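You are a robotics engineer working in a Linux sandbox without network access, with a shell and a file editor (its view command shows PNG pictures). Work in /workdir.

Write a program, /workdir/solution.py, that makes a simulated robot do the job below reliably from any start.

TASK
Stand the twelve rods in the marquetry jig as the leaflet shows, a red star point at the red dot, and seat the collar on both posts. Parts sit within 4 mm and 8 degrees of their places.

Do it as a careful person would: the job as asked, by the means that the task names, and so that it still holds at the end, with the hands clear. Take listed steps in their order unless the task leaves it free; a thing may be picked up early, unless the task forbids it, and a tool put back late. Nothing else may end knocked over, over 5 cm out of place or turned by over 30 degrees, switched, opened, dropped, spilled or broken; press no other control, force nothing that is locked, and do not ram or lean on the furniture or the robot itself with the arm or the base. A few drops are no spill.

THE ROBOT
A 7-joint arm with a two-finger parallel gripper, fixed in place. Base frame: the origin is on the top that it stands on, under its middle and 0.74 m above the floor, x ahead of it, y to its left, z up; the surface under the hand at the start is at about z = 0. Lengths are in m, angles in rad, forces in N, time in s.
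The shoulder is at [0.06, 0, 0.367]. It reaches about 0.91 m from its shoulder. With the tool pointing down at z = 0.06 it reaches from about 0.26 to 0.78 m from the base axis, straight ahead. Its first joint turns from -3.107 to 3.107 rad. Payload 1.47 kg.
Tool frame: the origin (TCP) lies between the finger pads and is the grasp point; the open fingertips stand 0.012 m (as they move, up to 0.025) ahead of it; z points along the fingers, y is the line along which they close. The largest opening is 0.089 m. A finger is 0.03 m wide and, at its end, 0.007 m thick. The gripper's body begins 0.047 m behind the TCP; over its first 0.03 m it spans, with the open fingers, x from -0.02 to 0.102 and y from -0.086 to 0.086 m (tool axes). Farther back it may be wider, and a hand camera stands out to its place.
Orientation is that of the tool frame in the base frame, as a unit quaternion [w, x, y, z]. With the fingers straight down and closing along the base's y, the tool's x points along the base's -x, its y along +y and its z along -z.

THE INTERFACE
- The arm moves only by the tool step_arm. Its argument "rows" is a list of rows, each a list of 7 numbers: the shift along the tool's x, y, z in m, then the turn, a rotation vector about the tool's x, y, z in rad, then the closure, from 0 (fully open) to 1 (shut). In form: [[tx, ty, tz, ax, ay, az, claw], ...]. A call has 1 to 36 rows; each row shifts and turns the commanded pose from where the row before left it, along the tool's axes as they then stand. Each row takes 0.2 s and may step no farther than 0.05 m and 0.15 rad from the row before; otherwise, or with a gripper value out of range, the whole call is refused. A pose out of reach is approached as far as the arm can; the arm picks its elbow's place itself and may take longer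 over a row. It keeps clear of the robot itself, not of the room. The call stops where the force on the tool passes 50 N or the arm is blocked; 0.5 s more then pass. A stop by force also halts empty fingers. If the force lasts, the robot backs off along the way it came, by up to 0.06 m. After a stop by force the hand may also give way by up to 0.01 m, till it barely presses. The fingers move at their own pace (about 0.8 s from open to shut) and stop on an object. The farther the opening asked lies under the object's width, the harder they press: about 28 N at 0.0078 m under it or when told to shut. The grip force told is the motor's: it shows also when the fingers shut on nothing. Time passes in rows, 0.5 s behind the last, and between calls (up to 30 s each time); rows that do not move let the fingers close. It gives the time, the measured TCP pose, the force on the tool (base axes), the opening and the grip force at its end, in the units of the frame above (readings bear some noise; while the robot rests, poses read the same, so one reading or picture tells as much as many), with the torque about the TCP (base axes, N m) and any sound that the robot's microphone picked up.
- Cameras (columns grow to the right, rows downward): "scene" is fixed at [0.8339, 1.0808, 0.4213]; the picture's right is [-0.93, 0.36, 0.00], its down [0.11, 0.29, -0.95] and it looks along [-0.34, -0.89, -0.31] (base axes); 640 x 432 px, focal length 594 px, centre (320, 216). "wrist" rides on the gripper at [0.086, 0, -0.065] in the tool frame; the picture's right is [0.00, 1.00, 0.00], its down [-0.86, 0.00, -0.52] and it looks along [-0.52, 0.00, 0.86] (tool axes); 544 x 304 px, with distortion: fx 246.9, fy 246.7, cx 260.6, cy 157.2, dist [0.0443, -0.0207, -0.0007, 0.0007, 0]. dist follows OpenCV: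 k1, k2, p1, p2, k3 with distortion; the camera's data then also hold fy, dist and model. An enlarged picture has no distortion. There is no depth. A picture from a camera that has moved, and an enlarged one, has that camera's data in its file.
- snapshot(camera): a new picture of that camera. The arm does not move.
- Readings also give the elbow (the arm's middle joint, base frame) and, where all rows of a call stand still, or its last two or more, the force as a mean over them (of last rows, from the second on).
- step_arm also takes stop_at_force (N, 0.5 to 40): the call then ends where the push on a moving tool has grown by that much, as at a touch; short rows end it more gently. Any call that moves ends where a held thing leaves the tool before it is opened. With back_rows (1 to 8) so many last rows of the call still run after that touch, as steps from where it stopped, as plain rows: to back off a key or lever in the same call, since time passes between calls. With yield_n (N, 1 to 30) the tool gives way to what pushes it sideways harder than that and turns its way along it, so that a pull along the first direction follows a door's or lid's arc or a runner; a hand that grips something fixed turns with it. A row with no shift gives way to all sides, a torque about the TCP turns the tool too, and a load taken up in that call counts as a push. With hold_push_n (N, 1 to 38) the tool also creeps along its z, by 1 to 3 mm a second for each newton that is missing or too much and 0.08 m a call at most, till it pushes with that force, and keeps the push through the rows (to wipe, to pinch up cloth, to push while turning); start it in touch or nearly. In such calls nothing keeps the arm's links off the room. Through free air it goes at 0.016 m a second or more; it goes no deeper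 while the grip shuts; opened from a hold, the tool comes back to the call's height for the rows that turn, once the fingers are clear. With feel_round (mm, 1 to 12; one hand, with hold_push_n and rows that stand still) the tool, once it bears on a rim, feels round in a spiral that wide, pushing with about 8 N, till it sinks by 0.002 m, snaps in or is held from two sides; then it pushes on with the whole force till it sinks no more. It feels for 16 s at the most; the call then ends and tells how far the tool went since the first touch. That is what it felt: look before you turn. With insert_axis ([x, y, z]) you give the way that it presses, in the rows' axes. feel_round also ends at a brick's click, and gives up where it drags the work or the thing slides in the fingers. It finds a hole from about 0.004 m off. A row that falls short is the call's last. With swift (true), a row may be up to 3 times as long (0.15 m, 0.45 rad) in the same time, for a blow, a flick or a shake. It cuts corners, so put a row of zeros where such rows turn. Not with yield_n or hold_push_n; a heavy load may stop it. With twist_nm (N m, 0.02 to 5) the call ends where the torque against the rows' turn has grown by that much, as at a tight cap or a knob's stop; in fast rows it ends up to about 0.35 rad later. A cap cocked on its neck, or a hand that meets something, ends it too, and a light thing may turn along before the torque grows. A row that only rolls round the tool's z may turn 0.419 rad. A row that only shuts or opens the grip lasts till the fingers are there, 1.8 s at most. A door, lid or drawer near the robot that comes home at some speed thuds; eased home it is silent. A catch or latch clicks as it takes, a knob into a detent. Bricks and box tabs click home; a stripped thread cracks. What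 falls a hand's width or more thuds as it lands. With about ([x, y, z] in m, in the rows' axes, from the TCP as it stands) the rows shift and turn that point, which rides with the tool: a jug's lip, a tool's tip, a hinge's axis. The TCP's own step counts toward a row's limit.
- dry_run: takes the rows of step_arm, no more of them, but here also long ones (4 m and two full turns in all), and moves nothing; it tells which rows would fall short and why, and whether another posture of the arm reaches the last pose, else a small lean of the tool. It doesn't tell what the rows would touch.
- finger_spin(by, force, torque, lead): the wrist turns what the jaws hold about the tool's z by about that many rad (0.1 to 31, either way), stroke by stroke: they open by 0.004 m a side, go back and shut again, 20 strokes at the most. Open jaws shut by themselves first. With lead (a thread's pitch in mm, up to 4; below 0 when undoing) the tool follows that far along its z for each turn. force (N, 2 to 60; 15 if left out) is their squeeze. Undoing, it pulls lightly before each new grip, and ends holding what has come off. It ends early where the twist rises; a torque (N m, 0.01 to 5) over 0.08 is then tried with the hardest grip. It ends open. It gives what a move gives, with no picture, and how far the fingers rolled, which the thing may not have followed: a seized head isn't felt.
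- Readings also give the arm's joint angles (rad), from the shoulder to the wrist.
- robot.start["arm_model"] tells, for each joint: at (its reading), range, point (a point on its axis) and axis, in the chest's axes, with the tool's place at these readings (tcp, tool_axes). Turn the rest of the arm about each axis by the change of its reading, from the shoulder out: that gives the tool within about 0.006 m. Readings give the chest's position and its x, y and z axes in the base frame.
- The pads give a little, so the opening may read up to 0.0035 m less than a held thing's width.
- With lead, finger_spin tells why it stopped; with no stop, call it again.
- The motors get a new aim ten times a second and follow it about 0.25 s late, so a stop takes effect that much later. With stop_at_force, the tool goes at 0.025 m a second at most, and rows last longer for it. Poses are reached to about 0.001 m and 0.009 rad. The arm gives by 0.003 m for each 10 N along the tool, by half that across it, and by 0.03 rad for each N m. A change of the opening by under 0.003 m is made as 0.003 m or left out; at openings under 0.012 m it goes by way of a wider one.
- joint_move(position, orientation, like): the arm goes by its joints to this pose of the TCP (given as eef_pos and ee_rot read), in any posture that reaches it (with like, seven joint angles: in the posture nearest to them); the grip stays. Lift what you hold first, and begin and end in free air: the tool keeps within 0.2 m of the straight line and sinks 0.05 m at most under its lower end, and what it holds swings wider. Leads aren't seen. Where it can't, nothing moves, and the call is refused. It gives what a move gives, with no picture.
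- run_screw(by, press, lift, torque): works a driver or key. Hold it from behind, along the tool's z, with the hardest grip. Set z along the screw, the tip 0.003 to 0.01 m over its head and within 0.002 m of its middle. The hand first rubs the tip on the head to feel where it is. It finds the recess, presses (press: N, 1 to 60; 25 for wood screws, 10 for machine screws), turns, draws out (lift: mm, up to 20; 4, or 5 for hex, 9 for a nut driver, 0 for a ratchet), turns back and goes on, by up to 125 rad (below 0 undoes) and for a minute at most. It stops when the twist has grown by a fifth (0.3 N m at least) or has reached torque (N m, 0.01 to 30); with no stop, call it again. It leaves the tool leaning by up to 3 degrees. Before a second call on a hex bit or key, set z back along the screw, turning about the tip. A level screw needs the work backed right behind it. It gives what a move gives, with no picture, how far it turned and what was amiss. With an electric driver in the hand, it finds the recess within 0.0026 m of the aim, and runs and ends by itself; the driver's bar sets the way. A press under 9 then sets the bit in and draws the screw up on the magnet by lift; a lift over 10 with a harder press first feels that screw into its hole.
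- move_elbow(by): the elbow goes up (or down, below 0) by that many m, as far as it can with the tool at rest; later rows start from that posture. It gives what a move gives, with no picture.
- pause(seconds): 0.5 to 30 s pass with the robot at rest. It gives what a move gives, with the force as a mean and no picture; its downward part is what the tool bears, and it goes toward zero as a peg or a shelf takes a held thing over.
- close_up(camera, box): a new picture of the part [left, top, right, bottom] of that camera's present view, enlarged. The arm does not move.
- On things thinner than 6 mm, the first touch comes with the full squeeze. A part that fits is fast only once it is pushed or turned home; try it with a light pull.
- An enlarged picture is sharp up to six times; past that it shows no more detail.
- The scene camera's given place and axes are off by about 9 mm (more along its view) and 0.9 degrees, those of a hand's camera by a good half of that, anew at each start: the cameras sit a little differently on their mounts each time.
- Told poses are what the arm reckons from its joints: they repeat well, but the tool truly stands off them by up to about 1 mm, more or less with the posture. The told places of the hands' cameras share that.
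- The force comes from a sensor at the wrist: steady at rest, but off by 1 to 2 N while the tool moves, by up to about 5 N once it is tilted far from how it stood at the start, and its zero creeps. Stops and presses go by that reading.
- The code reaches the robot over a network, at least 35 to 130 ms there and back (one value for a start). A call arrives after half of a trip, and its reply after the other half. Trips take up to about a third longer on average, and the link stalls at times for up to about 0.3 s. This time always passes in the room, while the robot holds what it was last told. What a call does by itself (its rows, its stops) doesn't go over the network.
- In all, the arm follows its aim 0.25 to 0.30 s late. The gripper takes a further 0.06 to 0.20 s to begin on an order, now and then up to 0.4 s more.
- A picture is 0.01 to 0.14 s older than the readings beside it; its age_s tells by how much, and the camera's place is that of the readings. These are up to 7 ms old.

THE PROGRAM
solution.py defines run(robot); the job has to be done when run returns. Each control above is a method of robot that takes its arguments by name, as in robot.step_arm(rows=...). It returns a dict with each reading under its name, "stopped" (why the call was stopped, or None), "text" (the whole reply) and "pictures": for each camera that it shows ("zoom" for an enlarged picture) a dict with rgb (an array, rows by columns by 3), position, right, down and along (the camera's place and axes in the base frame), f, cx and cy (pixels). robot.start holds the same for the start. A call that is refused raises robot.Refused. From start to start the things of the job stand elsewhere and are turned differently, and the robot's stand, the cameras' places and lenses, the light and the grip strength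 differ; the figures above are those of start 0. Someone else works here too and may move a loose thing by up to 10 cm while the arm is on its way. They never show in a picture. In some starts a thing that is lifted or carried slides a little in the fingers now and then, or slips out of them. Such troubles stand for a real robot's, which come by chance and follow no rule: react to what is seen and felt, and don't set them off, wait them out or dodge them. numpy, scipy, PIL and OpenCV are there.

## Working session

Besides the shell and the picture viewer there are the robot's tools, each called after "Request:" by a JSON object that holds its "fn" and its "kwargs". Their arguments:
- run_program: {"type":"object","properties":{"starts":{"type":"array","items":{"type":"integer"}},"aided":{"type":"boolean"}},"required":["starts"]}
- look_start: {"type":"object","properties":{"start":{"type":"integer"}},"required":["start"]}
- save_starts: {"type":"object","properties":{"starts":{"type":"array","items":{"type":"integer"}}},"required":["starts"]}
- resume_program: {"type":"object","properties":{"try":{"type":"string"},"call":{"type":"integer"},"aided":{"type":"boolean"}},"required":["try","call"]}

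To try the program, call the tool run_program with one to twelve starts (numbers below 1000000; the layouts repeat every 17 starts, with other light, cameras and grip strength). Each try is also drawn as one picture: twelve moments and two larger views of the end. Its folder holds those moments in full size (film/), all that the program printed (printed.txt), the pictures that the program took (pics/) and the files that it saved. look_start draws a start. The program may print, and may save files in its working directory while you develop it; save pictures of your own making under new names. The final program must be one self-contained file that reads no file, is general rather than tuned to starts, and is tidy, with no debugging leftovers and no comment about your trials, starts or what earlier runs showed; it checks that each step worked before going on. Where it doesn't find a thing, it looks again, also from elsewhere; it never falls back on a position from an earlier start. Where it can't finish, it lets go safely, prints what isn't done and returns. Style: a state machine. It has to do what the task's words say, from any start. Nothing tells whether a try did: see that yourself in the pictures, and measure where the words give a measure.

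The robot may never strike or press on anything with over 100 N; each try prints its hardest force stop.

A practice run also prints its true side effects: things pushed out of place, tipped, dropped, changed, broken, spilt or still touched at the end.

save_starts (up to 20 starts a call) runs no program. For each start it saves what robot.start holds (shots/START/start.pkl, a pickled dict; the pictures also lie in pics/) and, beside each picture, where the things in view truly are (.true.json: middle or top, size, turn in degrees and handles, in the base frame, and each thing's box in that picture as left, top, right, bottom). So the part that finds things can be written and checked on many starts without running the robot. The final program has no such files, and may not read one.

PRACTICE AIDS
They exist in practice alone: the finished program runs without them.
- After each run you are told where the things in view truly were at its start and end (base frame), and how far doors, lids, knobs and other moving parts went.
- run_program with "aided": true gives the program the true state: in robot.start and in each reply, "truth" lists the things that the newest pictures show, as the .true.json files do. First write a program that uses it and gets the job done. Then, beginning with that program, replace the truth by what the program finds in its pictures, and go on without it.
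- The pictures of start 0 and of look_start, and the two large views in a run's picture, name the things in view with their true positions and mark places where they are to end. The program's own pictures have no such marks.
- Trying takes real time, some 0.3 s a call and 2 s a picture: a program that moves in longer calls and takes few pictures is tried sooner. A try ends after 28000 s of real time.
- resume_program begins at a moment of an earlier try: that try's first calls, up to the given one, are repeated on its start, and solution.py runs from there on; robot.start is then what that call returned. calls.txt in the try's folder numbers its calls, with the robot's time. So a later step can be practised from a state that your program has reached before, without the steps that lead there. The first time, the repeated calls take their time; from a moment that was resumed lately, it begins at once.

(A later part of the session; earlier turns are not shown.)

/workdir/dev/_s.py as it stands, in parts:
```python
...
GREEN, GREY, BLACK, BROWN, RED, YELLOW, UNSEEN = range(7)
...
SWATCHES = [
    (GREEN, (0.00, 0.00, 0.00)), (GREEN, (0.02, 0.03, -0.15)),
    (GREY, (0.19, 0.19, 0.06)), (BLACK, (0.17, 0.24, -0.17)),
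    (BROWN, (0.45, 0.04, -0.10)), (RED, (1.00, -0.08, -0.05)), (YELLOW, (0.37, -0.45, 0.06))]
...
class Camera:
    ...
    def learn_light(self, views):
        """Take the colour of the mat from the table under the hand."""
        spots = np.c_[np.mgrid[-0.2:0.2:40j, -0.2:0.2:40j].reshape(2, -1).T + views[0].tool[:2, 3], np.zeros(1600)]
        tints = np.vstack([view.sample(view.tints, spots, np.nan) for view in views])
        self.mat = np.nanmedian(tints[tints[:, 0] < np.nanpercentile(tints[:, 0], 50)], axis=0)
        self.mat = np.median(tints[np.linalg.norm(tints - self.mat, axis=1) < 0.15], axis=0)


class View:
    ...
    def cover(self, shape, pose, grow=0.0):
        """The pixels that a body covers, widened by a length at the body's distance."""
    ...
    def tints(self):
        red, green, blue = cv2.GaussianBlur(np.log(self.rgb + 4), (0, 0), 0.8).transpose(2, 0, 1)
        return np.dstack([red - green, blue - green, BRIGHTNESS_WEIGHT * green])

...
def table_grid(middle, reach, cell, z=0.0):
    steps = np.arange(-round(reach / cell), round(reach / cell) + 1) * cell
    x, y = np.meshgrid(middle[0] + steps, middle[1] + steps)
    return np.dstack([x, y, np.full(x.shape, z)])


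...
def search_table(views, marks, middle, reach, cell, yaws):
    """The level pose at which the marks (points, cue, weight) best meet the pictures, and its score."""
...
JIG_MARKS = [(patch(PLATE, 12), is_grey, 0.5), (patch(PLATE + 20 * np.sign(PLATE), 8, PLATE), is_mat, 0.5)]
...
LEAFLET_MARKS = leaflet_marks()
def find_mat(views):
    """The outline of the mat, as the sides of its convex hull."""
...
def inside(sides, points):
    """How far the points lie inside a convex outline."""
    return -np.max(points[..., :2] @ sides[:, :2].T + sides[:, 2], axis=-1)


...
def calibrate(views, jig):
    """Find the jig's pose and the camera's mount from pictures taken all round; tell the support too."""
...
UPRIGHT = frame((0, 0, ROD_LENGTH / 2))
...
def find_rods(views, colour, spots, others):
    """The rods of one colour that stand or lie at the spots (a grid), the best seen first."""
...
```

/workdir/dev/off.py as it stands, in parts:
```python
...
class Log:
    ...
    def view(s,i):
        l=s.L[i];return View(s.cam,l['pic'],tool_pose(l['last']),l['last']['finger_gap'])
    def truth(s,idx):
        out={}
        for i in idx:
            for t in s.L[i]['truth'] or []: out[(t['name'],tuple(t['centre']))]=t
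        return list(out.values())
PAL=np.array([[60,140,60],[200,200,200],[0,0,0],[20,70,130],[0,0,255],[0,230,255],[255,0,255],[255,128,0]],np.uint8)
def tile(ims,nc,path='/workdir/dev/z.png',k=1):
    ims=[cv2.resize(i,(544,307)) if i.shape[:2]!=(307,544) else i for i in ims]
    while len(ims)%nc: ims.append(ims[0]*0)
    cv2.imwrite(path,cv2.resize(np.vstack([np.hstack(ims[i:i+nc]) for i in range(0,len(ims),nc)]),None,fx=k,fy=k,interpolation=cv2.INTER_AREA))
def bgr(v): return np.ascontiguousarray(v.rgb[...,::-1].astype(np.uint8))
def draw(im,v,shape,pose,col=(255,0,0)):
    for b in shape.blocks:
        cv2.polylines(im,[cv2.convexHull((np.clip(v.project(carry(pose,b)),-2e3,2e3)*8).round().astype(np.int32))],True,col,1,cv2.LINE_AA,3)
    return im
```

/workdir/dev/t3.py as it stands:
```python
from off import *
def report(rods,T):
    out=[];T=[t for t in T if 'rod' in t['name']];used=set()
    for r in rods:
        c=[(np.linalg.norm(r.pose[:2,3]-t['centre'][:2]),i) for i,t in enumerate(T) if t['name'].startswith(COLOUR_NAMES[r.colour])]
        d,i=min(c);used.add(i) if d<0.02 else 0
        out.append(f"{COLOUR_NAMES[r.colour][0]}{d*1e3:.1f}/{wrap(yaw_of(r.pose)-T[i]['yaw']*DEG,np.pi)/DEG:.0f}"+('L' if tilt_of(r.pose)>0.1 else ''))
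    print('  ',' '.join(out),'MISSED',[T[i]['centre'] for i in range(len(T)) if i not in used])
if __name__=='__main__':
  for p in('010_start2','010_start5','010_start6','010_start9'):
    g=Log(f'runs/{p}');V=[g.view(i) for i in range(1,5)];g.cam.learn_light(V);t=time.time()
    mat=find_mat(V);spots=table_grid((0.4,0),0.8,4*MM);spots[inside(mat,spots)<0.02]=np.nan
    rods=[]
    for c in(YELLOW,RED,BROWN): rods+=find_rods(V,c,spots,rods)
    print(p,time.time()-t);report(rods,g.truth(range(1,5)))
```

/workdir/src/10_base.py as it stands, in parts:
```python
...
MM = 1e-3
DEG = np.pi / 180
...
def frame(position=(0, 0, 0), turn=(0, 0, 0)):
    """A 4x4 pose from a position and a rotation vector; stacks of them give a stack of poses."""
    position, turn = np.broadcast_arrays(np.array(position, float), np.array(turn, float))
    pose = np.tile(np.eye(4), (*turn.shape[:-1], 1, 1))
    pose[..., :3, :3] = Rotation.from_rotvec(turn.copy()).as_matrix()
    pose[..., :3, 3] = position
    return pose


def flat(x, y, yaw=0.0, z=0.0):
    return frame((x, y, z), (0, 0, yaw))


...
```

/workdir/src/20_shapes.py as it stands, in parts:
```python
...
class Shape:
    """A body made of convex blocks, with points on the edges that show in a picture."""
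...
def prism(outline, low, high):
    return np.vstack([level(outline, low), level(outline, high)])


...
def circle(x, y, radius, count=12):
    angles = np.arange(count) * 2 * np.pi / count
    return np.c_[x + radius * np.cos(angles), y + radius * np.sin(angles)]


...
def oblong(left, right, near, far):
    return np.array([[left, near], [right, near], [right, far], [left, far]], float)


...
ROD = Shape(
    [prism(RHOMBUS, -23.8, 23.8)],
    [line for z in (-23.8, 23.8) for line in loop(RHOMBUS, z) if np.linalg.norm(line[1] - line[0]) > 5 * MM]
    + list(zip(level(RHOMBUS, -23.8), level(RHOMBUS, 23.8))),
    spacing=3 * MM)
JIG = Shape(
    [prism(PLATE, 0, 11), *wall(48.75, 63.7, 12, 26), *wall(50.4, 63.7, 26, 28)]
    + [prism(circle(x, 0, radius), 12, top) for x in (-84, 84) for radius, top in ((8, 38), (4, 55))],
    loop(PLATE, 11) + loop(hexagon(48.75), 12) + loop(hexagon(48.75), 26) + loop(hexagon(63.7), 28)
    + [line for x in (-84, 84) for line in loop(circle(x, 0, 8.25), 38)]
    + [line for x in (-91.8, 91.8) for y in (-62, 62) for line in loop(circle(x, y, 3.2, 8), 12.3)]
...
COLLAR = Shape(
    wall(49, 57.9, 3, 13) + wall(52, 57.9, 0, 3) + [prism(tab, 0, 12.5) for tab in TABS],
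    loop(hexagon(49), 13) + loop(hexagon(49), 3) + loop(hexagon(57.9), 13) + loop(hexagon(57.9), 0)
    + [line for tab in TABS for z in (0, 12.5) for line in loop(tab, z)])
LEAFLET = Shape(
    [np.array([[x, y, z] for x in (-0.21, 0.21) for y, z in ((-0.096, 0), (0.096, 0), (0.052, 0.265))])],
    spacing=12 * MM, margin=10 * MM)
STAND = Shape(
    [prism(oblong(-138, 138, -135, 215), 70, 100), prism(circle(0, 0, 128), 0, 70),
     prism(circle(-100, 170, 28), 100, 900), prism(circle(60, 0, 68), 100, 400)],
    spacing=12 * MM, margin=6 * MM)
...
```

Request:
{"fn": "run_program", "kwargs": {"starts": [0,2,5,6,13], "aided": true}}

```text
start 0: the program ran to its end; ended at 35 s after 30 calls; force stops 0; side effects: none; picture: runs/011_start0/film.png
truly, at the start (base frame, m): red marquetry rod middle [0.611, 0.288, 0.025], turned 178.0 degrees; yellow marquetry rod middle [0.261, 0.191, 0.025], turned 151.0 degrees; red marquetry rod middle [0.781, 0.219, 0.025], turned -160.0 degrees; yellow marquetry rod middle [0.741, 0.449, 0.025], turned -90.0 degrees; red marquetry rod middle [0.39, 0.067, 0.025], turned -8.0 degrees; yellow marquetry rod middle [0.399, -0.107, 0.025], turned -146.0 degrees; brown marquetry rod middle [0.511, 0.347, 0.025], turned -91.0 degrees; brown marquetry rod middle [0.68, 0.171, 0.025], turned 169.0 degrees; brown marquetry rod middle [0.66, 0.343, 0.025], turned -31.0 degrees; brown marquetry rod middle [0.411, 0.211, 0.025], turned -150.0 degrees; brown marquetry rod middle [0.189, 0.062, 0.025], turned -92.0 degrees; brown marquetry rod middle [0.385, -0.037, 0.025], turned -150.0 degrees; clamping collar middle [0.461, -0.212, 0.007], turned -124.0 degrees
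truly, at the end (base frame, m): red marquetry rod middle [0.611, 0.288, 0.025], turned 178.0 degrees; yellow marquetry rod middle [0.261, 0.191, 0.025], turned 151.0 degrees; red marquetry rod middle [0.781, 0.219, 0.025], turned -160.0 degrees; yellow marquetry rod middle [0.741, 0.449, 0.025], turned -90.0 degrees; red marquetry rod middle [0.39, 0.067, 0.025], turned -8.0 degrees; yellow marquetry rod middle [0.399, -0.107, 0.025], turned -146.0 degrees; brown marquetry rod middle [0.511, 0.347, 0.025], turned -91.0 degrees; brown marquetry rod middle [0.68, 0.171, 0.025], turned 169.0 degrees; brown marquetry rod middle [0.66, 0.343, 0.025], turned -31.0 degrees; brown marquetry rod middle [0.411, 0.211, 0.025], turned -150.0 degrees; brown marquetry rod middle [0.189, 0.062, 0.025], turned -92.0 degrees; brown marquetry rod middle [0.385, -0.037, 0.025], turned -150.0 degrees; clamping collar middle [0.461, -0.212, 0.007], turned -124.0 degrees; leaflet middle [0.78, -0.003, 0.133], turned -141.0 degrees
0 0 0 0 0 [0.5055 0.1309] 0.7839599883275916 [10.1  0.5 -2.1] [-5.   1.9 -3.3] 0.8514386376981797
real 25 s, cpu 2 s

start 2: the program ran to its end; ended at 35 s after 30 calls; force stops 0; side effects: none; picture: runs/011_start2/film.png
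truly, at the start (base frame, m): red marquetry rod middle [0.594, -0.286, 0.025], turned 75.0 degrees; yellow marquetry rod middle [0.177, -0.172, 0.025], turned -162.0 degrees; red marquetry rod middle [0.679, -0.33, 0.025], turned -70.0 degrees; yellow marquetry rod middle [0.881, -0.172, 0.025], turned 136.0 degrees; red marquetry rod middle [0.254, -0.296, 0.025], turned -74.0 degrees; yellow marquetry rod middle [0.093, -0.225, 0.025], turned 151.0 degrees; brown marquetry rod middle [0.672, -0.249, 0.025], turned -24.0 degrees; brown marquetry rod middle [0.474, -0.394, 0.025], turned 12.0 degrees; brown marquetry rod middle [0.756, -0.345, 0.025], turned -11.0 degrees; brown marquetry rod middle [0.314, -0.108, 0.025], turned -43.0 degrees; brown marquetry rod middle [0.222, -0.103, 0.025], turned -144.0 degrees; brown marquetry rod middle [0.184, -0.322, 0.025], turned -172.0 degrees; clamping collar middle [0.152, -0.457, 0.007], turned 153.0 degrees; leaflet middle [0.519, -0.542, 0.133], turned 180.0 degrees
truly, at the end (base frame, m): red marquetry rod middle [0.594, -0.286, 0.025], turned 75.0 degrees; yellow marquetry rod middle [0.177, -0.172, 0.025], turned -162.0 degrees; red marquetry rod middle [0.679, -0.33, 0.025], turned -70.0 degrees; yellow marquetry rod middle [0.881, -0.172, 0.025], turned 136.0 degrees; red marquetry rod middle [0.254, -0.296, 0.025], turned -74.0 degrees; yellow marquetry rod middle [0.093, -0.225, 0.025], turned 151.0 degrees; brown marquetry rod middle [0.672, -0.249, 0.025], turned -24.0 degrees; brown marquetry rod middle [0.474, -0.394, 0.025], turned 12.0 degrees; brown marquetry rod middle [0.756, -0.345, 0.025], turned -11.0 degrees; brown marquetry rod middle [0.314, -0.108, 0.025], turned -43.0 degrees; brown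 marquetry rod middle [0.222, -0.103, 0.025], turned -144.0 degrees; brown marquetry rod middle [0.184, -0.322, 0.025], turned -172.0 degrees; clamping collar middle [0.152, -0.457, 0.007], turned 153.0 degrees; leaflet middle [0.519, -0.542, 0.133], turned 180.0 degrees
0 0 0 0 0 [ 0.4505 -0.2649] 0.007513688515231082 [-1.8  1.7  2.2] [ 7.3  4.7 -2.5] 0.8351841028638223
real 24 s, cpu 2 s

start 5: the program ran to its end; ended at 36 s after 30 calls; force stops 0; side effects: none; picture: runs/011_start5/film.png
truly, at the start (base frame, m): red marquetry rod middle [0.245, 0.531, 0.025], turned 168.0 degrees; yellow marquetry rod middle [0.174, 0.109, 0.025], turned -83.0 degrees; red marquetry rod middle [0.268, 0.619, 0.025], turned 83.0 degrees; yellow marquetry rod middle [0.173, 0.668, 0.025], turned -122.0 degrees; red marquetry rod middle [0.24, 0.217, 0.025], turned -50.0 degrees; yellow marquetry rod middle [0.284, 0.077, 0.025], turned -139.0 degrees; brown marquetry rod middle [0.124, 0.524, 0.025], turned -122.0 degrees; brown marquetry rod middle [0.313, 0.548, 0.025], turned 70.0 degrees; brown marquetry rod middle [0.358, 0.726, 0.025], turned -147.0 degrees; brown marquetry rod middle [0.101, 0.356, 0.025], turned 121.0 degrees; brown marquetry rod middle [0.335, 0.172, 0.025], turned -79.0 degrees; clamping collar middle [0.489, 0.073, 0.007], turned -100.0 degrees
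truly, at the end (base frame, m): red marquetry rod middle [0.245, 0.531, 0.025], turned 168.0 degrees; yellow marquetry rod middle [0.174, 0.109, 0.025], turned -83.0 degrees; red marquetry rod middle [0.268, 0.619, 0.025], turned 83.0 degrees; yellow marquetry rod middle [0.173, 0.668, 0.025], turned -122.0 degrees; red marquetry rod middle [0.24, 0.217, 0.025], turned -50.0 degrees; yellow marquetry rod middle [0.284, 0.077, 0.025], turned -139.0 degrees; brown marquetry rod middle [0.124, 0.524, 0.025], turned -122.0 degrees; brown marquetry rod middle [0.313, 0.548, 0.025], turned 70.0 degrees; brown marquetry rod middle [0.358, 0.726, 0.025], turned -147.0 degrees; brown marquetry rod middle [0.101, 0.356, 0.025], turned 121.0 degrees; brown marquetry rod middle [0.335, 0.172, 0.025], turned -79.0 degrees; clamping collar middle [0.489, 0.073, 0.007], turned -100.0 degrees; leaflet middle [0.576, 0.425, 0.133], turned -84.0 degrees
0 0 0 0 0 [0.2646 0.3495] 1.5712425543458646 [ 3.4 -2.   4.7] [ 7.1 -1.7 -7. ] 0.8388235294117647
real 26 s, cpu 2 s

start 6: the program ran to its end; ended at 35 s after 30 calls; force stops 0; side effects: none; picture: runs/011_start6/film.png
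truly, at the start (base frame, m): red marquetry rod middle [0.361, -0.309, 0.025], turned 97.0 degrees; yellow marquetry rod middle [0.731, -0.279, 0.025], turned -153.0 degrees; red marquetry rod middle [0.357, -0.168, 0.025], turned -126.0 degrees; yellow marquetry rod middle [0.296, -0.324, 0.025], turned -160.0 degrees; red marquetry rod middle [0.68, -0.167, 0.025], turned 46.0 degrees; yellow marquetry rod middle [0.854, -0.241, 0.025], turned -40.0 degrees; brown marquetry rod middle [0.286, -0.266, 0.025], turned -172.0 degrees; brown marquetry rod middle [0.381, -0.05, 0.025], turned 177.0 degrees; brown marquetry rod middle [0.239, -0.072, 0.025], turned -49.0 degrees; brown marquetry rod middle [0.642, -0.33, 0.025], turned -87.0 degrees; brown marquetry rod middle [0.816, -0.345, 0.025], turned 41.0 degrees; brown marquetry rod middle [0.752, -0.16, 0.025], turned -25.0 degrees; clamping collar middle [0.764, -0.031, 0.007], turned 9.0 degrees
truly, at the end (base frame, m): red marquetry rod middle [0.361, -0.309, 0.025], turned 97.0 degrees; yellow marquetry rod middle [0.731, -0.279, 0.025], turned -153.0 degrees; red marquetry rod middle [0.357, -0.168, 0.025], turned -126.0 degrees; yellow marquetry rod middle [0.296, -0.324, 0.025], turned -160.0 degrees; red marquetry rod middle [0.68, -0.167, 0.025], turned 46.0 degrees; yellow marquetry rod middle [0.854, -0.241, 0.025], turned -40.0 degrees; brown marquetry rod middle [0.286, -0.266, 0.025], turned -172.0 degrees; brown marquetry rod middle [0.381, -0.05, 0.025], turned 177.0 degrees; brown marquetry rod middle [0.239, -0.072, 0.025], turned -49.0 degrees; brown marquetry rod middle [0.642, -0.33, 0.025], turned -87.0 degrees; brown marquetry rod middle [0.816, -0.345, 0.025], turned 41.0 degrees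; brown marquetry rod middle [0.752, -0.16, 0.025], turned -25.0 degrees; clamping collar middle [0.764, -0.031, 0.007], turned 9.0 degrees
0 0 0 0 0 [ 0.5006 -0.1851] -0.0014228295068562202 [ 2.3 -6.7  7.1] [ 9.3  4.  -0.8] 0.6598240469208211
real 25 s, cpu 3 s

start 13: the program ran to its end; ended at 36 s after 29 calls; force stops 0; side effects: none; picture: runs/011_start13/film.png
truly, at the start (base frame, m): red marquetry rod middle [0.354, -0.11, 0.025], turned -117.0 degrees; yellow marquetry rod middle [0.201, -0.116, 0.025], turned 108.0 degrees; red marquetry rod middle [0.572, -0.398, 0.025], turned -168.0 degrees; yellow marquetry rod middle [0.707, -0.235, 0.025], turned 76.0 degrees; red marquetry rod middle [0.298, -0.364, 0.025], turned -110.0 degrees; yellow marquetry rod middle [0.111, -0.266, 0.025], turned 131.0 degrees; brown marquetry rod middle [0.524, -0.194, 0.025], turned 130.0 degrees; brown marquetry rod middle [0.45, -0.36, 0.025], turned 156.0 degrees; brown marquetry rod middle [0.672, -0.381, 0.025], turned 85.0 degrees; brown marquetry rod middle [0.204, -0.244, 0.025], turned 141.0 degrees; brown marquetry rod middle [0.003, -0.212, 0.025], turned -151.0 degrees; brown marquetry rod middle [0.194, -0.395, 0.025], turned 141.0 degrees; clamping collar middle [0.029, -0.421, 0.007], turned -173.0 degrees; leaflet middle [0.409, -0.555, 0.133], turned 178.0 degrees
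truly, at the end (base frame, m): red marquetry rod middle [0.354, -0.11, 0.025], turned -117.0 degrees; yellow marquetry rod middle [0.201, -0.116, 0.025], turned 108.0 degrees; red marquetry rod middle [0.572, -0.398, 0.025], turned -168.0 degrees; yellow marquetry rod middle [0.707, -0.235, 0.025], turned 76.0 degrees; red marquetry rod middle [0.298, -0.364, 0.025], turned -110.0 degrees; yellow marquetry rod middle [0.111, -0.266, 0.025], turned 131.0 degrees; brown marquetry rod middle [0.524, -0.194, 0.025], turned 130.0 degrees; brown marquetry rod middle [0.45, -0.36, 0.025], turned 156.0 degrees; brown marquetry rod middle [0.672, -0.381, 0.025], turned 85.0 degrees; brown marquetry rod middle [0.204, -0.244, 0.025], turned 141.0 degrees; brown marquetry rod middle [0.003, -0.212, 0.025], turned -151.0 degrees; brown marquetry rod middle [0.194, -0.395, 0.025], turned 141.0 degrees; clamping collar middle [0.029, -0.421, 0.007], turned -173.0 degrees; leaflet middle [0.409, -0.555, 0.133], turned 178.0 degrees
0.05 0 0 0 0 [ 0.3503 -0.2649] 0.002239676261076582 [-4.   1.1 -2.5] [-4.   3.3 -5.8] 0.8736102984201287
real 25 s, cpu 3 s
```

```bash
cd /workdir; python3 - <<'E'
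s=open('src/10_base.py').read()
s=s.replace("Rotation.from_rotvec(turn.copy()).as_matrix()","Rotation.from_rotvec(turn.reshape(-1, 3).copy()).as_matrix().reshape(*turn.shape, 3)")
open('src/10_base.py','w').write(s)
E
cat > dev/t4.py <<'E'
from off import *
from t3 import report
ims=[]
for s in(0,2,5,6,13):
    g=Log(f'runs/011_start{s}');V=[g.view(i) for i in range(1,15)];g.cam.learn_light(V[:4]);t=time.time()
    jig,_=search_table(V[:4],JIG_MARKS,(0.3,0),0.7,0.006,np.arange(0,180,5)*DEG)
    jig,mount,sup=calibrate(V[4:9],jig);g.cam.mount=mount
    for v in V: v.__dict__.pop('labels',None)
    mat=find_mat(V[:4]);spots=table_grid(jig[:2,3],0.55,4*MM);spots[inside(mat,spots)<0.02]=np.nan
    for W in (V[:4],V[9:],V[:4]+V[9:]):
        rods=[];t=time.time()
        for c in(YELLOW,RED,BROWN): rods+=find_rods(W,c,spots,rods)
        print(s,round(time.time()-t,1),end='');report(rods,g.truth(range(1,15)))
    v=V[11];im=bgr(v)
    for r in rods: draw(im,v,ROD,r.pose)
    ims+=[im,PAL[v.labels],draw(bgr(V[7]),V[7],JIG,jig)]
tile(ims[:12],3)
E
python3 dev/t4.py
```

```text
0 2.0   y1.6/-1 y5.4/2 y0.9/-4 y242.0/-7 r1.1/14 r3.1/4 r0.4/-4 b11.5/3L b1.2/-1 b3.1/11 b1.3/11 b3.8/14 b158.9/16 MISSED [[0.511, 0.347, 0.025]]
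0 3.1   y2.4/-2 y1.7/5 y0.6/-0 y242.0/-85L r1.4/-1 r2.6/-0 r1.6/2 r466.0/-26 b286.1/43L b4.8/-13 b2.7/-1 b305.8/-74L b1.3/-4 b1.5/3 b1.7/12 b312.2/34L b0.5/-0 b207.7/31 b173.0/-8L b185.0/63 MISSED []
0 3.4   y2.1/-2 y1.9/5 y0.8/-3 r1.1/1 r1.9/-3 r1.0/6 b1.3/-0 b0.8/15 b312.4/33L b0.6/3 b1.6/4 b2.4/7 b0.9/7 MISSED []
2 2.9   y7.5/3 y1.2/-0 y0.9/-3 y373.5/-39 r6.7/-5 r5.5/7 r1.3/-1 b1.1/1 b167.4/-48L b2.6/0 b6.2/-12 b109.4/3 b153.9/-37 b1.0/6 MISSED [[0.672, -0.249, 0.025], [0.314, -0.108, 0.025]]
2 2.8   y2.5/-3 y1.8/0 y4.8/0 y373.4/17 r1.4/-1 r3.6/5 r4.0/1 b2.3/-0 b5.8/0 b2.4/-5 b1.3/-16 b4.1/7 b162.9/-85L b173.8/-85L MISSED [[0.314, -0.108, 0.025]]
2 4.6   y5.2/1 y1.9/-3 y1.7/1 r4.0/-2 r1.5/-1 r4.4/3 b3.3/1 b1.4/-1 b5.3/-7 b4.2/-11 b2.6/9 b166.1/-32L b165.5/-68L b0.5/-9 MISSED []
5 2.8   y4.0/-2 y1.0/-3 y3.5/3 y352.5/9L r0.6/-6 r0.3/-0 r0.3/2 b1.7/6 b261.1/-60L b5.1/-11 b0.4/16 b1.4/21 b0.6/2 b0.7/-6 MISSED []
5 2.8   y2.0/-3 y2.0/-1 y2.3/8 y332.6/-61L r0.7/-1 r1.2/-2 r1.5/-3 b3.7/-2 b1.6/7 b1.4/-1 b0.9/-2 b1.1/6 b2.4/6 b238.4/-45L b217.0/-18L b298.8/42 MISSED []
5 5.4   y2.0/-3 y1.4/-1 y0.7/8 y321.9/-31 r0.8/-1 r0.8/-4 r0.9/2 b0.6/3 b1.0/-5 b1.0/7 b0.5/3 b1.2/3 MISSED [[0.181, -0.023, 0.025]]
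6 3.2   y5.0/-3 y0.5/-6 y4.2/-14 y380.3/54 r1.9/-0 r1.8/-0 r6.2/0 b180.9/74L b2.6/11 b1.4/9 b222.0/-60L b178.0/69L b2.3/1 b0.8/-11 MISSED [[0.642, -0.33, 0.025], [0.816, -0.345, 0.025]]
6 3.2   y2.3/-3 y2.7/2 y2.6/-1 r1.3/-1 r2.0/-3 r3.0/-4 b0.7/-3 b5.2/4 b187.2/-59L b2.1/4 b4.7/-16 b0.7/6 b227.6/-89L MISSED [[0.642, -0.33, 0.025]]
6 3.8   y3.0/-4 y0.7/-1 y3.1/-0 r0.7/-1 r1.5/-0 r3.3/-3 b1.5/2 b1.3/6 b1.3/6 b183.8/-70L b0.7/-3 b5.1/-14 MISSED [[0.642, -0.33, 0.025]]
13 2.8   y1.0/-4 y2.0/3 y1.3/-4 y284.7/-56L r1.4/-1 r0.6/1 r0.9/3 b1.8/-4 b0.8/5 b1.2/-3 b1.8/6 b3.1/10 MISSED [[0.524, -0.194, 0.025]]
13 2.6   y2.0/1 y0.3/-6 y1.7/-1 y284.8/-50L r1.3/-2 r1.5/-1 r0.8/1 b319.2/-63 b2.9/-2 b0.9/-0 b3.8/4 b1.8/11 b0.9/4 b0.8/1 b171.4/-53L b170.2/9L b185.7/64 MISSED []
13 5.6   y2.0/1 y0.4/-6 y1.4/-2 y285.9/-48L r1.5/-1 r0.1/3 r0.9/1 b0.9/-0 b1.5/-2 b2.3/11 b0.9/4 b0.5/2 MISSED [[0.524, -0.194, 0.025]]
```

View /workdir/dev/z.png

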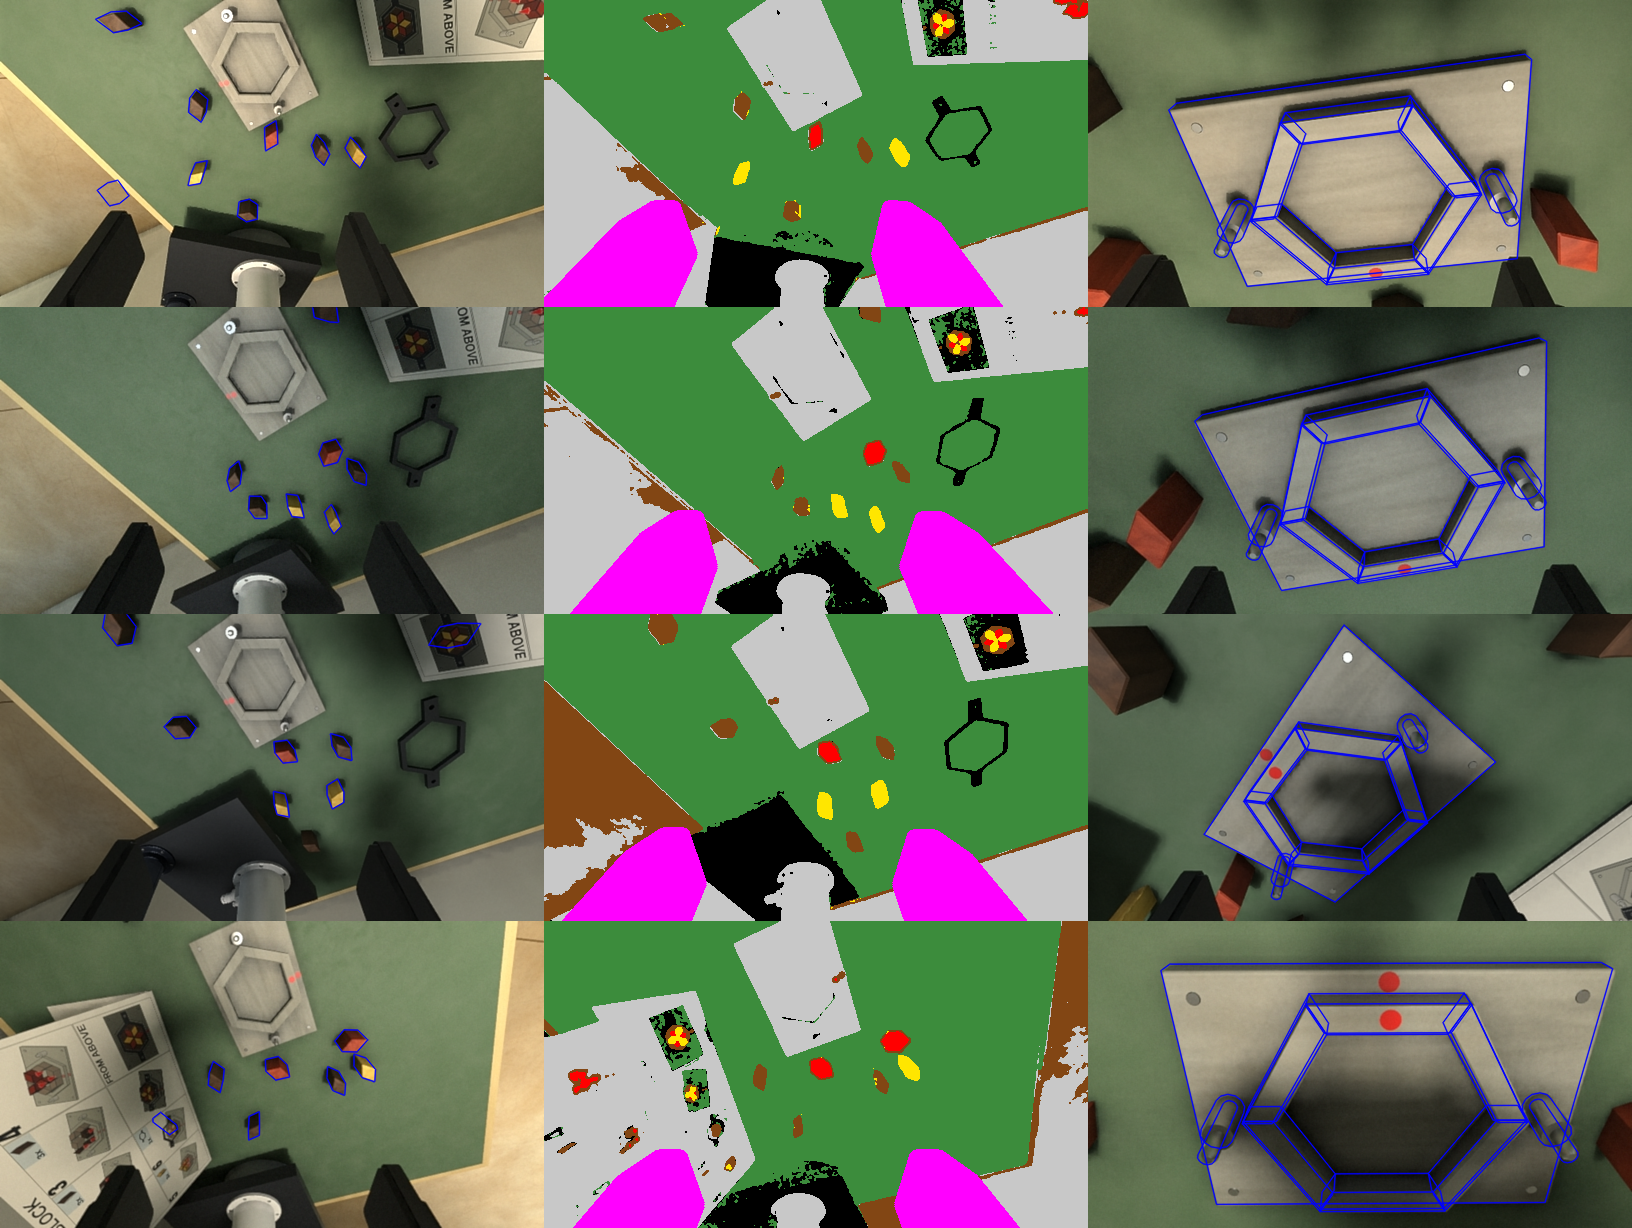

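```bash
cd /workdir; cat > dev/t5.py <<'E'
from off import *
data={}
for s in(0,2,5,6,13):
    g=Log(f'runs/011_start{s}');V=[g.view(i) for i in range(1,15)];g.cam.learn_light(V[:4])
    jig,_=search_table(V[:4],JIG_MARKS,(0.3,0),0.7,0.006,np.arange(0,180,5)*DEG)
    lf,_=search_table(V[:4],LEAFLET_MARKS,jig[:2,3],0.6,0.008,np.arange(0,360,3)*DEG)
    jig,mount,sup=calibrate(V[4:9],jig);g.cam.mount=mount
    T=g.truth(range(1,15));er=lambda m,k:cv2.erode(m.astype(np.uint8),np.ones((k,k),np.uint8))>0
    print(s,g.cam.mat,[round(float(np.median(v.tints[...,2][v.labels==GREEN]-g.cam.mat[2])/.15),2) for v in V])
    for v in V[4:]:
        block=v.cover(v.fingers,v.tool,.004)|v.cover(LEAFLET,lf,.02)|v.cover(STAND,np.eye(4),.02)
        M={k:np.zeros(block.shape,bool) for k in range(6)}
        for t in T:
            P=flat(*t['centre'][:2],t['yaw']*DEG)
            if 'rod' in t['name']: M[{'b':BROWN,'r':RED,'y':YELLOW}[t['name'][0]]]|=v.cover(ROD,P@UPRIGHT)
            elif 'collar' in t['name']: M[BLACK]|=v.cover(COLLAR,P)
        M[GREY]=v.cover(JIG,jig)
        allm=np.any([M[k] for k in M],0);M[GREEN]=v.cover(Shape([prism(oblong(-400,400,-330,330),0,1)]),jig)&er(~allm,7)
        for k in M:
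            m=er(M[k],5)&~block&(er(~np.any([M[j] for j in M if j!=k],0),3))
            x=(v.tints-g.cam.mat)[m]
            if len(x): data.setdefault((s,k),[]).append(x[np.random.default_rng(0).choice(len(x),min(len(x),1500),replace=False)])
data={k:np.vstack(v) for k,v in data.items()};pickle.dump(data,open('dev/px.pkl','wb'))
ims=[]
for s in(0,2,5,6,13):
  for ax in (1,2):
    im=np.full((307,544,3),255,np.uint8)
    for k in range(6):
        x=data.get((s,k));
        if x is None: continue
        u=(100+x[:,0]*300).astype(int).clip(0,543);w=((130-x[:,1]*230) if ax==1 else (90-x[:,2]*500)).astype(int).clip(0,306);im[w,u]=PAL[k] if k!=GREY else (255,150,150)
    for lab,sw in SWATCHES: cv2.circle(im,(int(100+sw[0]*300),int(130-sw[1]*230 if ax==1 else 90-sw[2]*500)),4,(255,0,255),1)
    for a in np.arange(-.2,1.5,.2): cv2.line(im,(int(100+a*300),300),(int(100+a*300),306),0)
    ims.append(im)
tile(ims[0::2][:3]+ims[1::2][:3]+ims[0::2][3:]+[ims[0]*0]+ims[1::2][3:],3)
E
python3 dev/t5.py
```

```text
0 [-0.114 -0.347  0.722] [0.11, 0.06, -0.02, -0.2, 0.11, 0.07, 0.07, 0.02, 0.08, 0.11, 0.08, -0.0, -0.02, 0.08]
2 [-0.194 -0.25   0.692] [-0.0, -0.03, -0.09, -0.22, 0.06, -0.04, 0.21, 0.01, 0.19, -0.0, 0.02, 0.04, -0.02, -0.08]
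5 [-0.201 -0.246  0.675] [-0.08, 0.02, -0.02, 0.01, 0.27, 0.21, 0.18, 0.1, 0.18, 0.08, 0.04, 0.09, 0.1, 0.13]
6 [-0.13  -0.304  0.732] [-0.1, -0.05, -0.07, -0.03, -0.2, -0.16, -0.01, -0.16, -0.17, -0.12, -0.28, -0.09, -0.04, -0.04]
13 [-0.243 -0.161  0.666] [-0.03, -0.02, -0.22, -0.18, -0.12, -0.13, 0.02, -0.11, 0.02, 0.06, -0.05, -0.25, -0.28, -0.25]
```

View /workdir/dev/z.png

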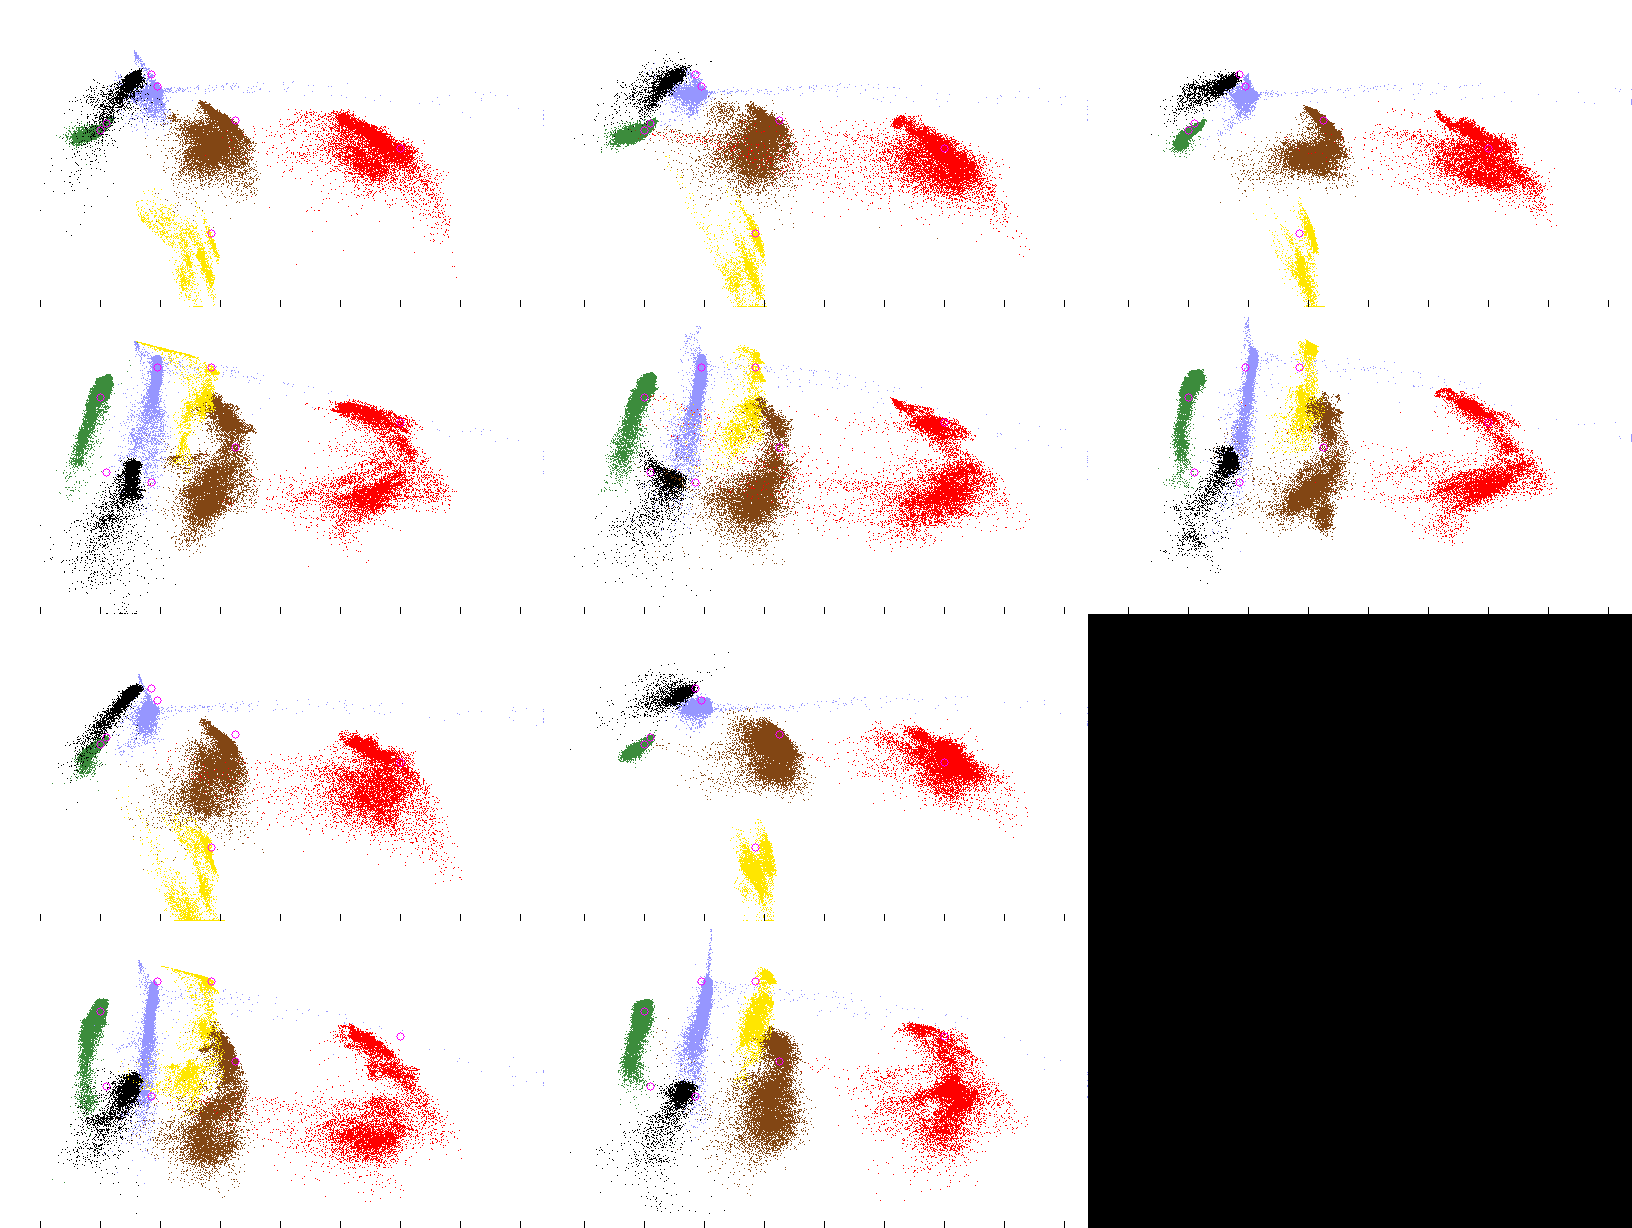

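```bash
cd /workdir; cat > dev/t6.py <<'E'
from off import *
from scipy.cluster.vq import kmeans2
data=pickle.load(open('dev/px.pkl','rb'))
for k,n in ((GREEN,2),(GREY,2),(BLACK,2),(BROWN,3),(RED,3),(YELLOW,3)):
    x=np.vstack([v for (s,j),v in data.items() if j==k]).astype(float)
    if k==GREY: x=x[x[:,0]<0.3]
    print(k,np.round(kmeans2(x,n,minit='++',seed=1)[0],2).tolist())
SW=[(GREEN,(0,0,0)),(GREEN,(-0.05,-0.02,-0.12)),
(GREY,(0.18,0.16,0.05)),(GREY,(0.16,0.16,-0.05)),(BLACK,(0.10,0.21,-0.16)),(BLACK,(0.03,0.12,-0.28)),
(BROWN,(0.40,0.04,-0.04)),(BROWN,(0.34,-0.08,-0.19)),(BROWN,(0.42,-0.18,-0.22)),
(RED,(0.85,0.0,-0.03)),(RED,(0.85,-0.17,-0.19)),(YELLOW,(0.30,-0.40,0.08)),(YELLOW,(0.30,-0.68,-0.05))]
for sw in(SWATCHES,SW):
  lab=np.array([l for l,_ in sw]);C=np.array([c for _,c in sw])
  for k in range(6):
    print(k,end=' ')
    for s in(0,2,5,6,13):
        x=data[(s,k)];p=lab[cdist(x,C).argmin(1)];print((np.bincount(p,minlength=6)/len(p)*100).round().astype(int),end=' ')
    print()
E
python3 dev/t6.py
```

```text
0 [[-0.04, -0.03, -0.07], [0.0, -0.0, 0.01]]
1 [[0.19, 0.16, 0.04], [0.16, 0.13, -0.09]]
2 [[0.11, 0.21, -0.16], [0.01, 0.1, -0.25]]
3 [[0.43, 0.03, -0.06], [0.39, -0.04, -0.18], [0.38, -0.16, -0.22]]
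4 [[0.82, -0.14, -0.22], [0.92, -0.02, -0.06], [1.02, -0.16, -0.18]]
5 [[0.35, -0.46, 0.05], [0.33, -0.87, -0.1], [0.35, -0.62, -0.04]]
0 [100   0   0   0   0   0] [100   0   0   0   0   0] [100   0   0   0   0   0] [100   0   0   0   0   0] [100   0   0   0   0   0] 
1 [ 1 94  5  0  0  0] [ 1 92  7  0  0  0] [ 1 93  6  0  0  0] [ 5 88  6  0  0  0] [ 0 92  7  0  0  0] 
2 [25  0 75  0  0  0] [25  0 75  0  0  0] [15  0 85  0  0  0] [25  0 75  0  0  0] [ 7  0 93  0  0  0] 
3 [ 0  0  0 99  0  1] [ 3  0  2 94  0  1] [ 1  0  0 99  0  0] [ 2  0  0 91  0  8] [ 1  0  0 99  0  0] 
4 [ 0  0  0  3 97  0] [ 1  0  0  4 95  0] [ 0  0  0  2 98  0] [ 0  0  0  3 97  0] [ 0  0  0  1 99  0] 
5 [  0   0   0   0   0 100] [ 1  0  0  0  0 99] [  0   0   0   0   0 100] [  0   0   0   0   0 100] [  0   0   0   0   0 100] 
0 [100   0   0   0   0   0] [100   0   0   0   0   0] [100   0   0   0   0   0] [100   0   0   0   0   0] [100   0   0   0   0   0] 
1 [ 0 98  1  0  0  0] [ 0 97  3  0  0  0] [ 0 98  1  0  0  0] [ 0 95  3  0  0  0] [ 0 98  2  0  0  0] 
2 [ 5  0 95  0  0  0] [ 3  0 97  0  0  0] [ 0  0 99  0  0  0] [ 4  0 96  0  0  0] [  0   0 100   0   0   0] 
3 [ 0  1  0 99  0  0] [ 1  0  1 99  0  0] [  0   0   0 100   0   0] [  0   0   0 100   0   0] [  0   0   0 100   0   0] 
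4 [ 0  0  0  1 99  0] [ 0  0  0  3 96  0] [ 0  0  0  1 99  0] [ 0  0  0  2 98  0] [  0   0   0   0 100   0] 
5 [  0   0   0   0   0 100] [ 1  0  0  0  0 99] [  0   0   0   0   0 100] [  0   0   0   0   0 100] [  0   0   0   0   0 100] 
```

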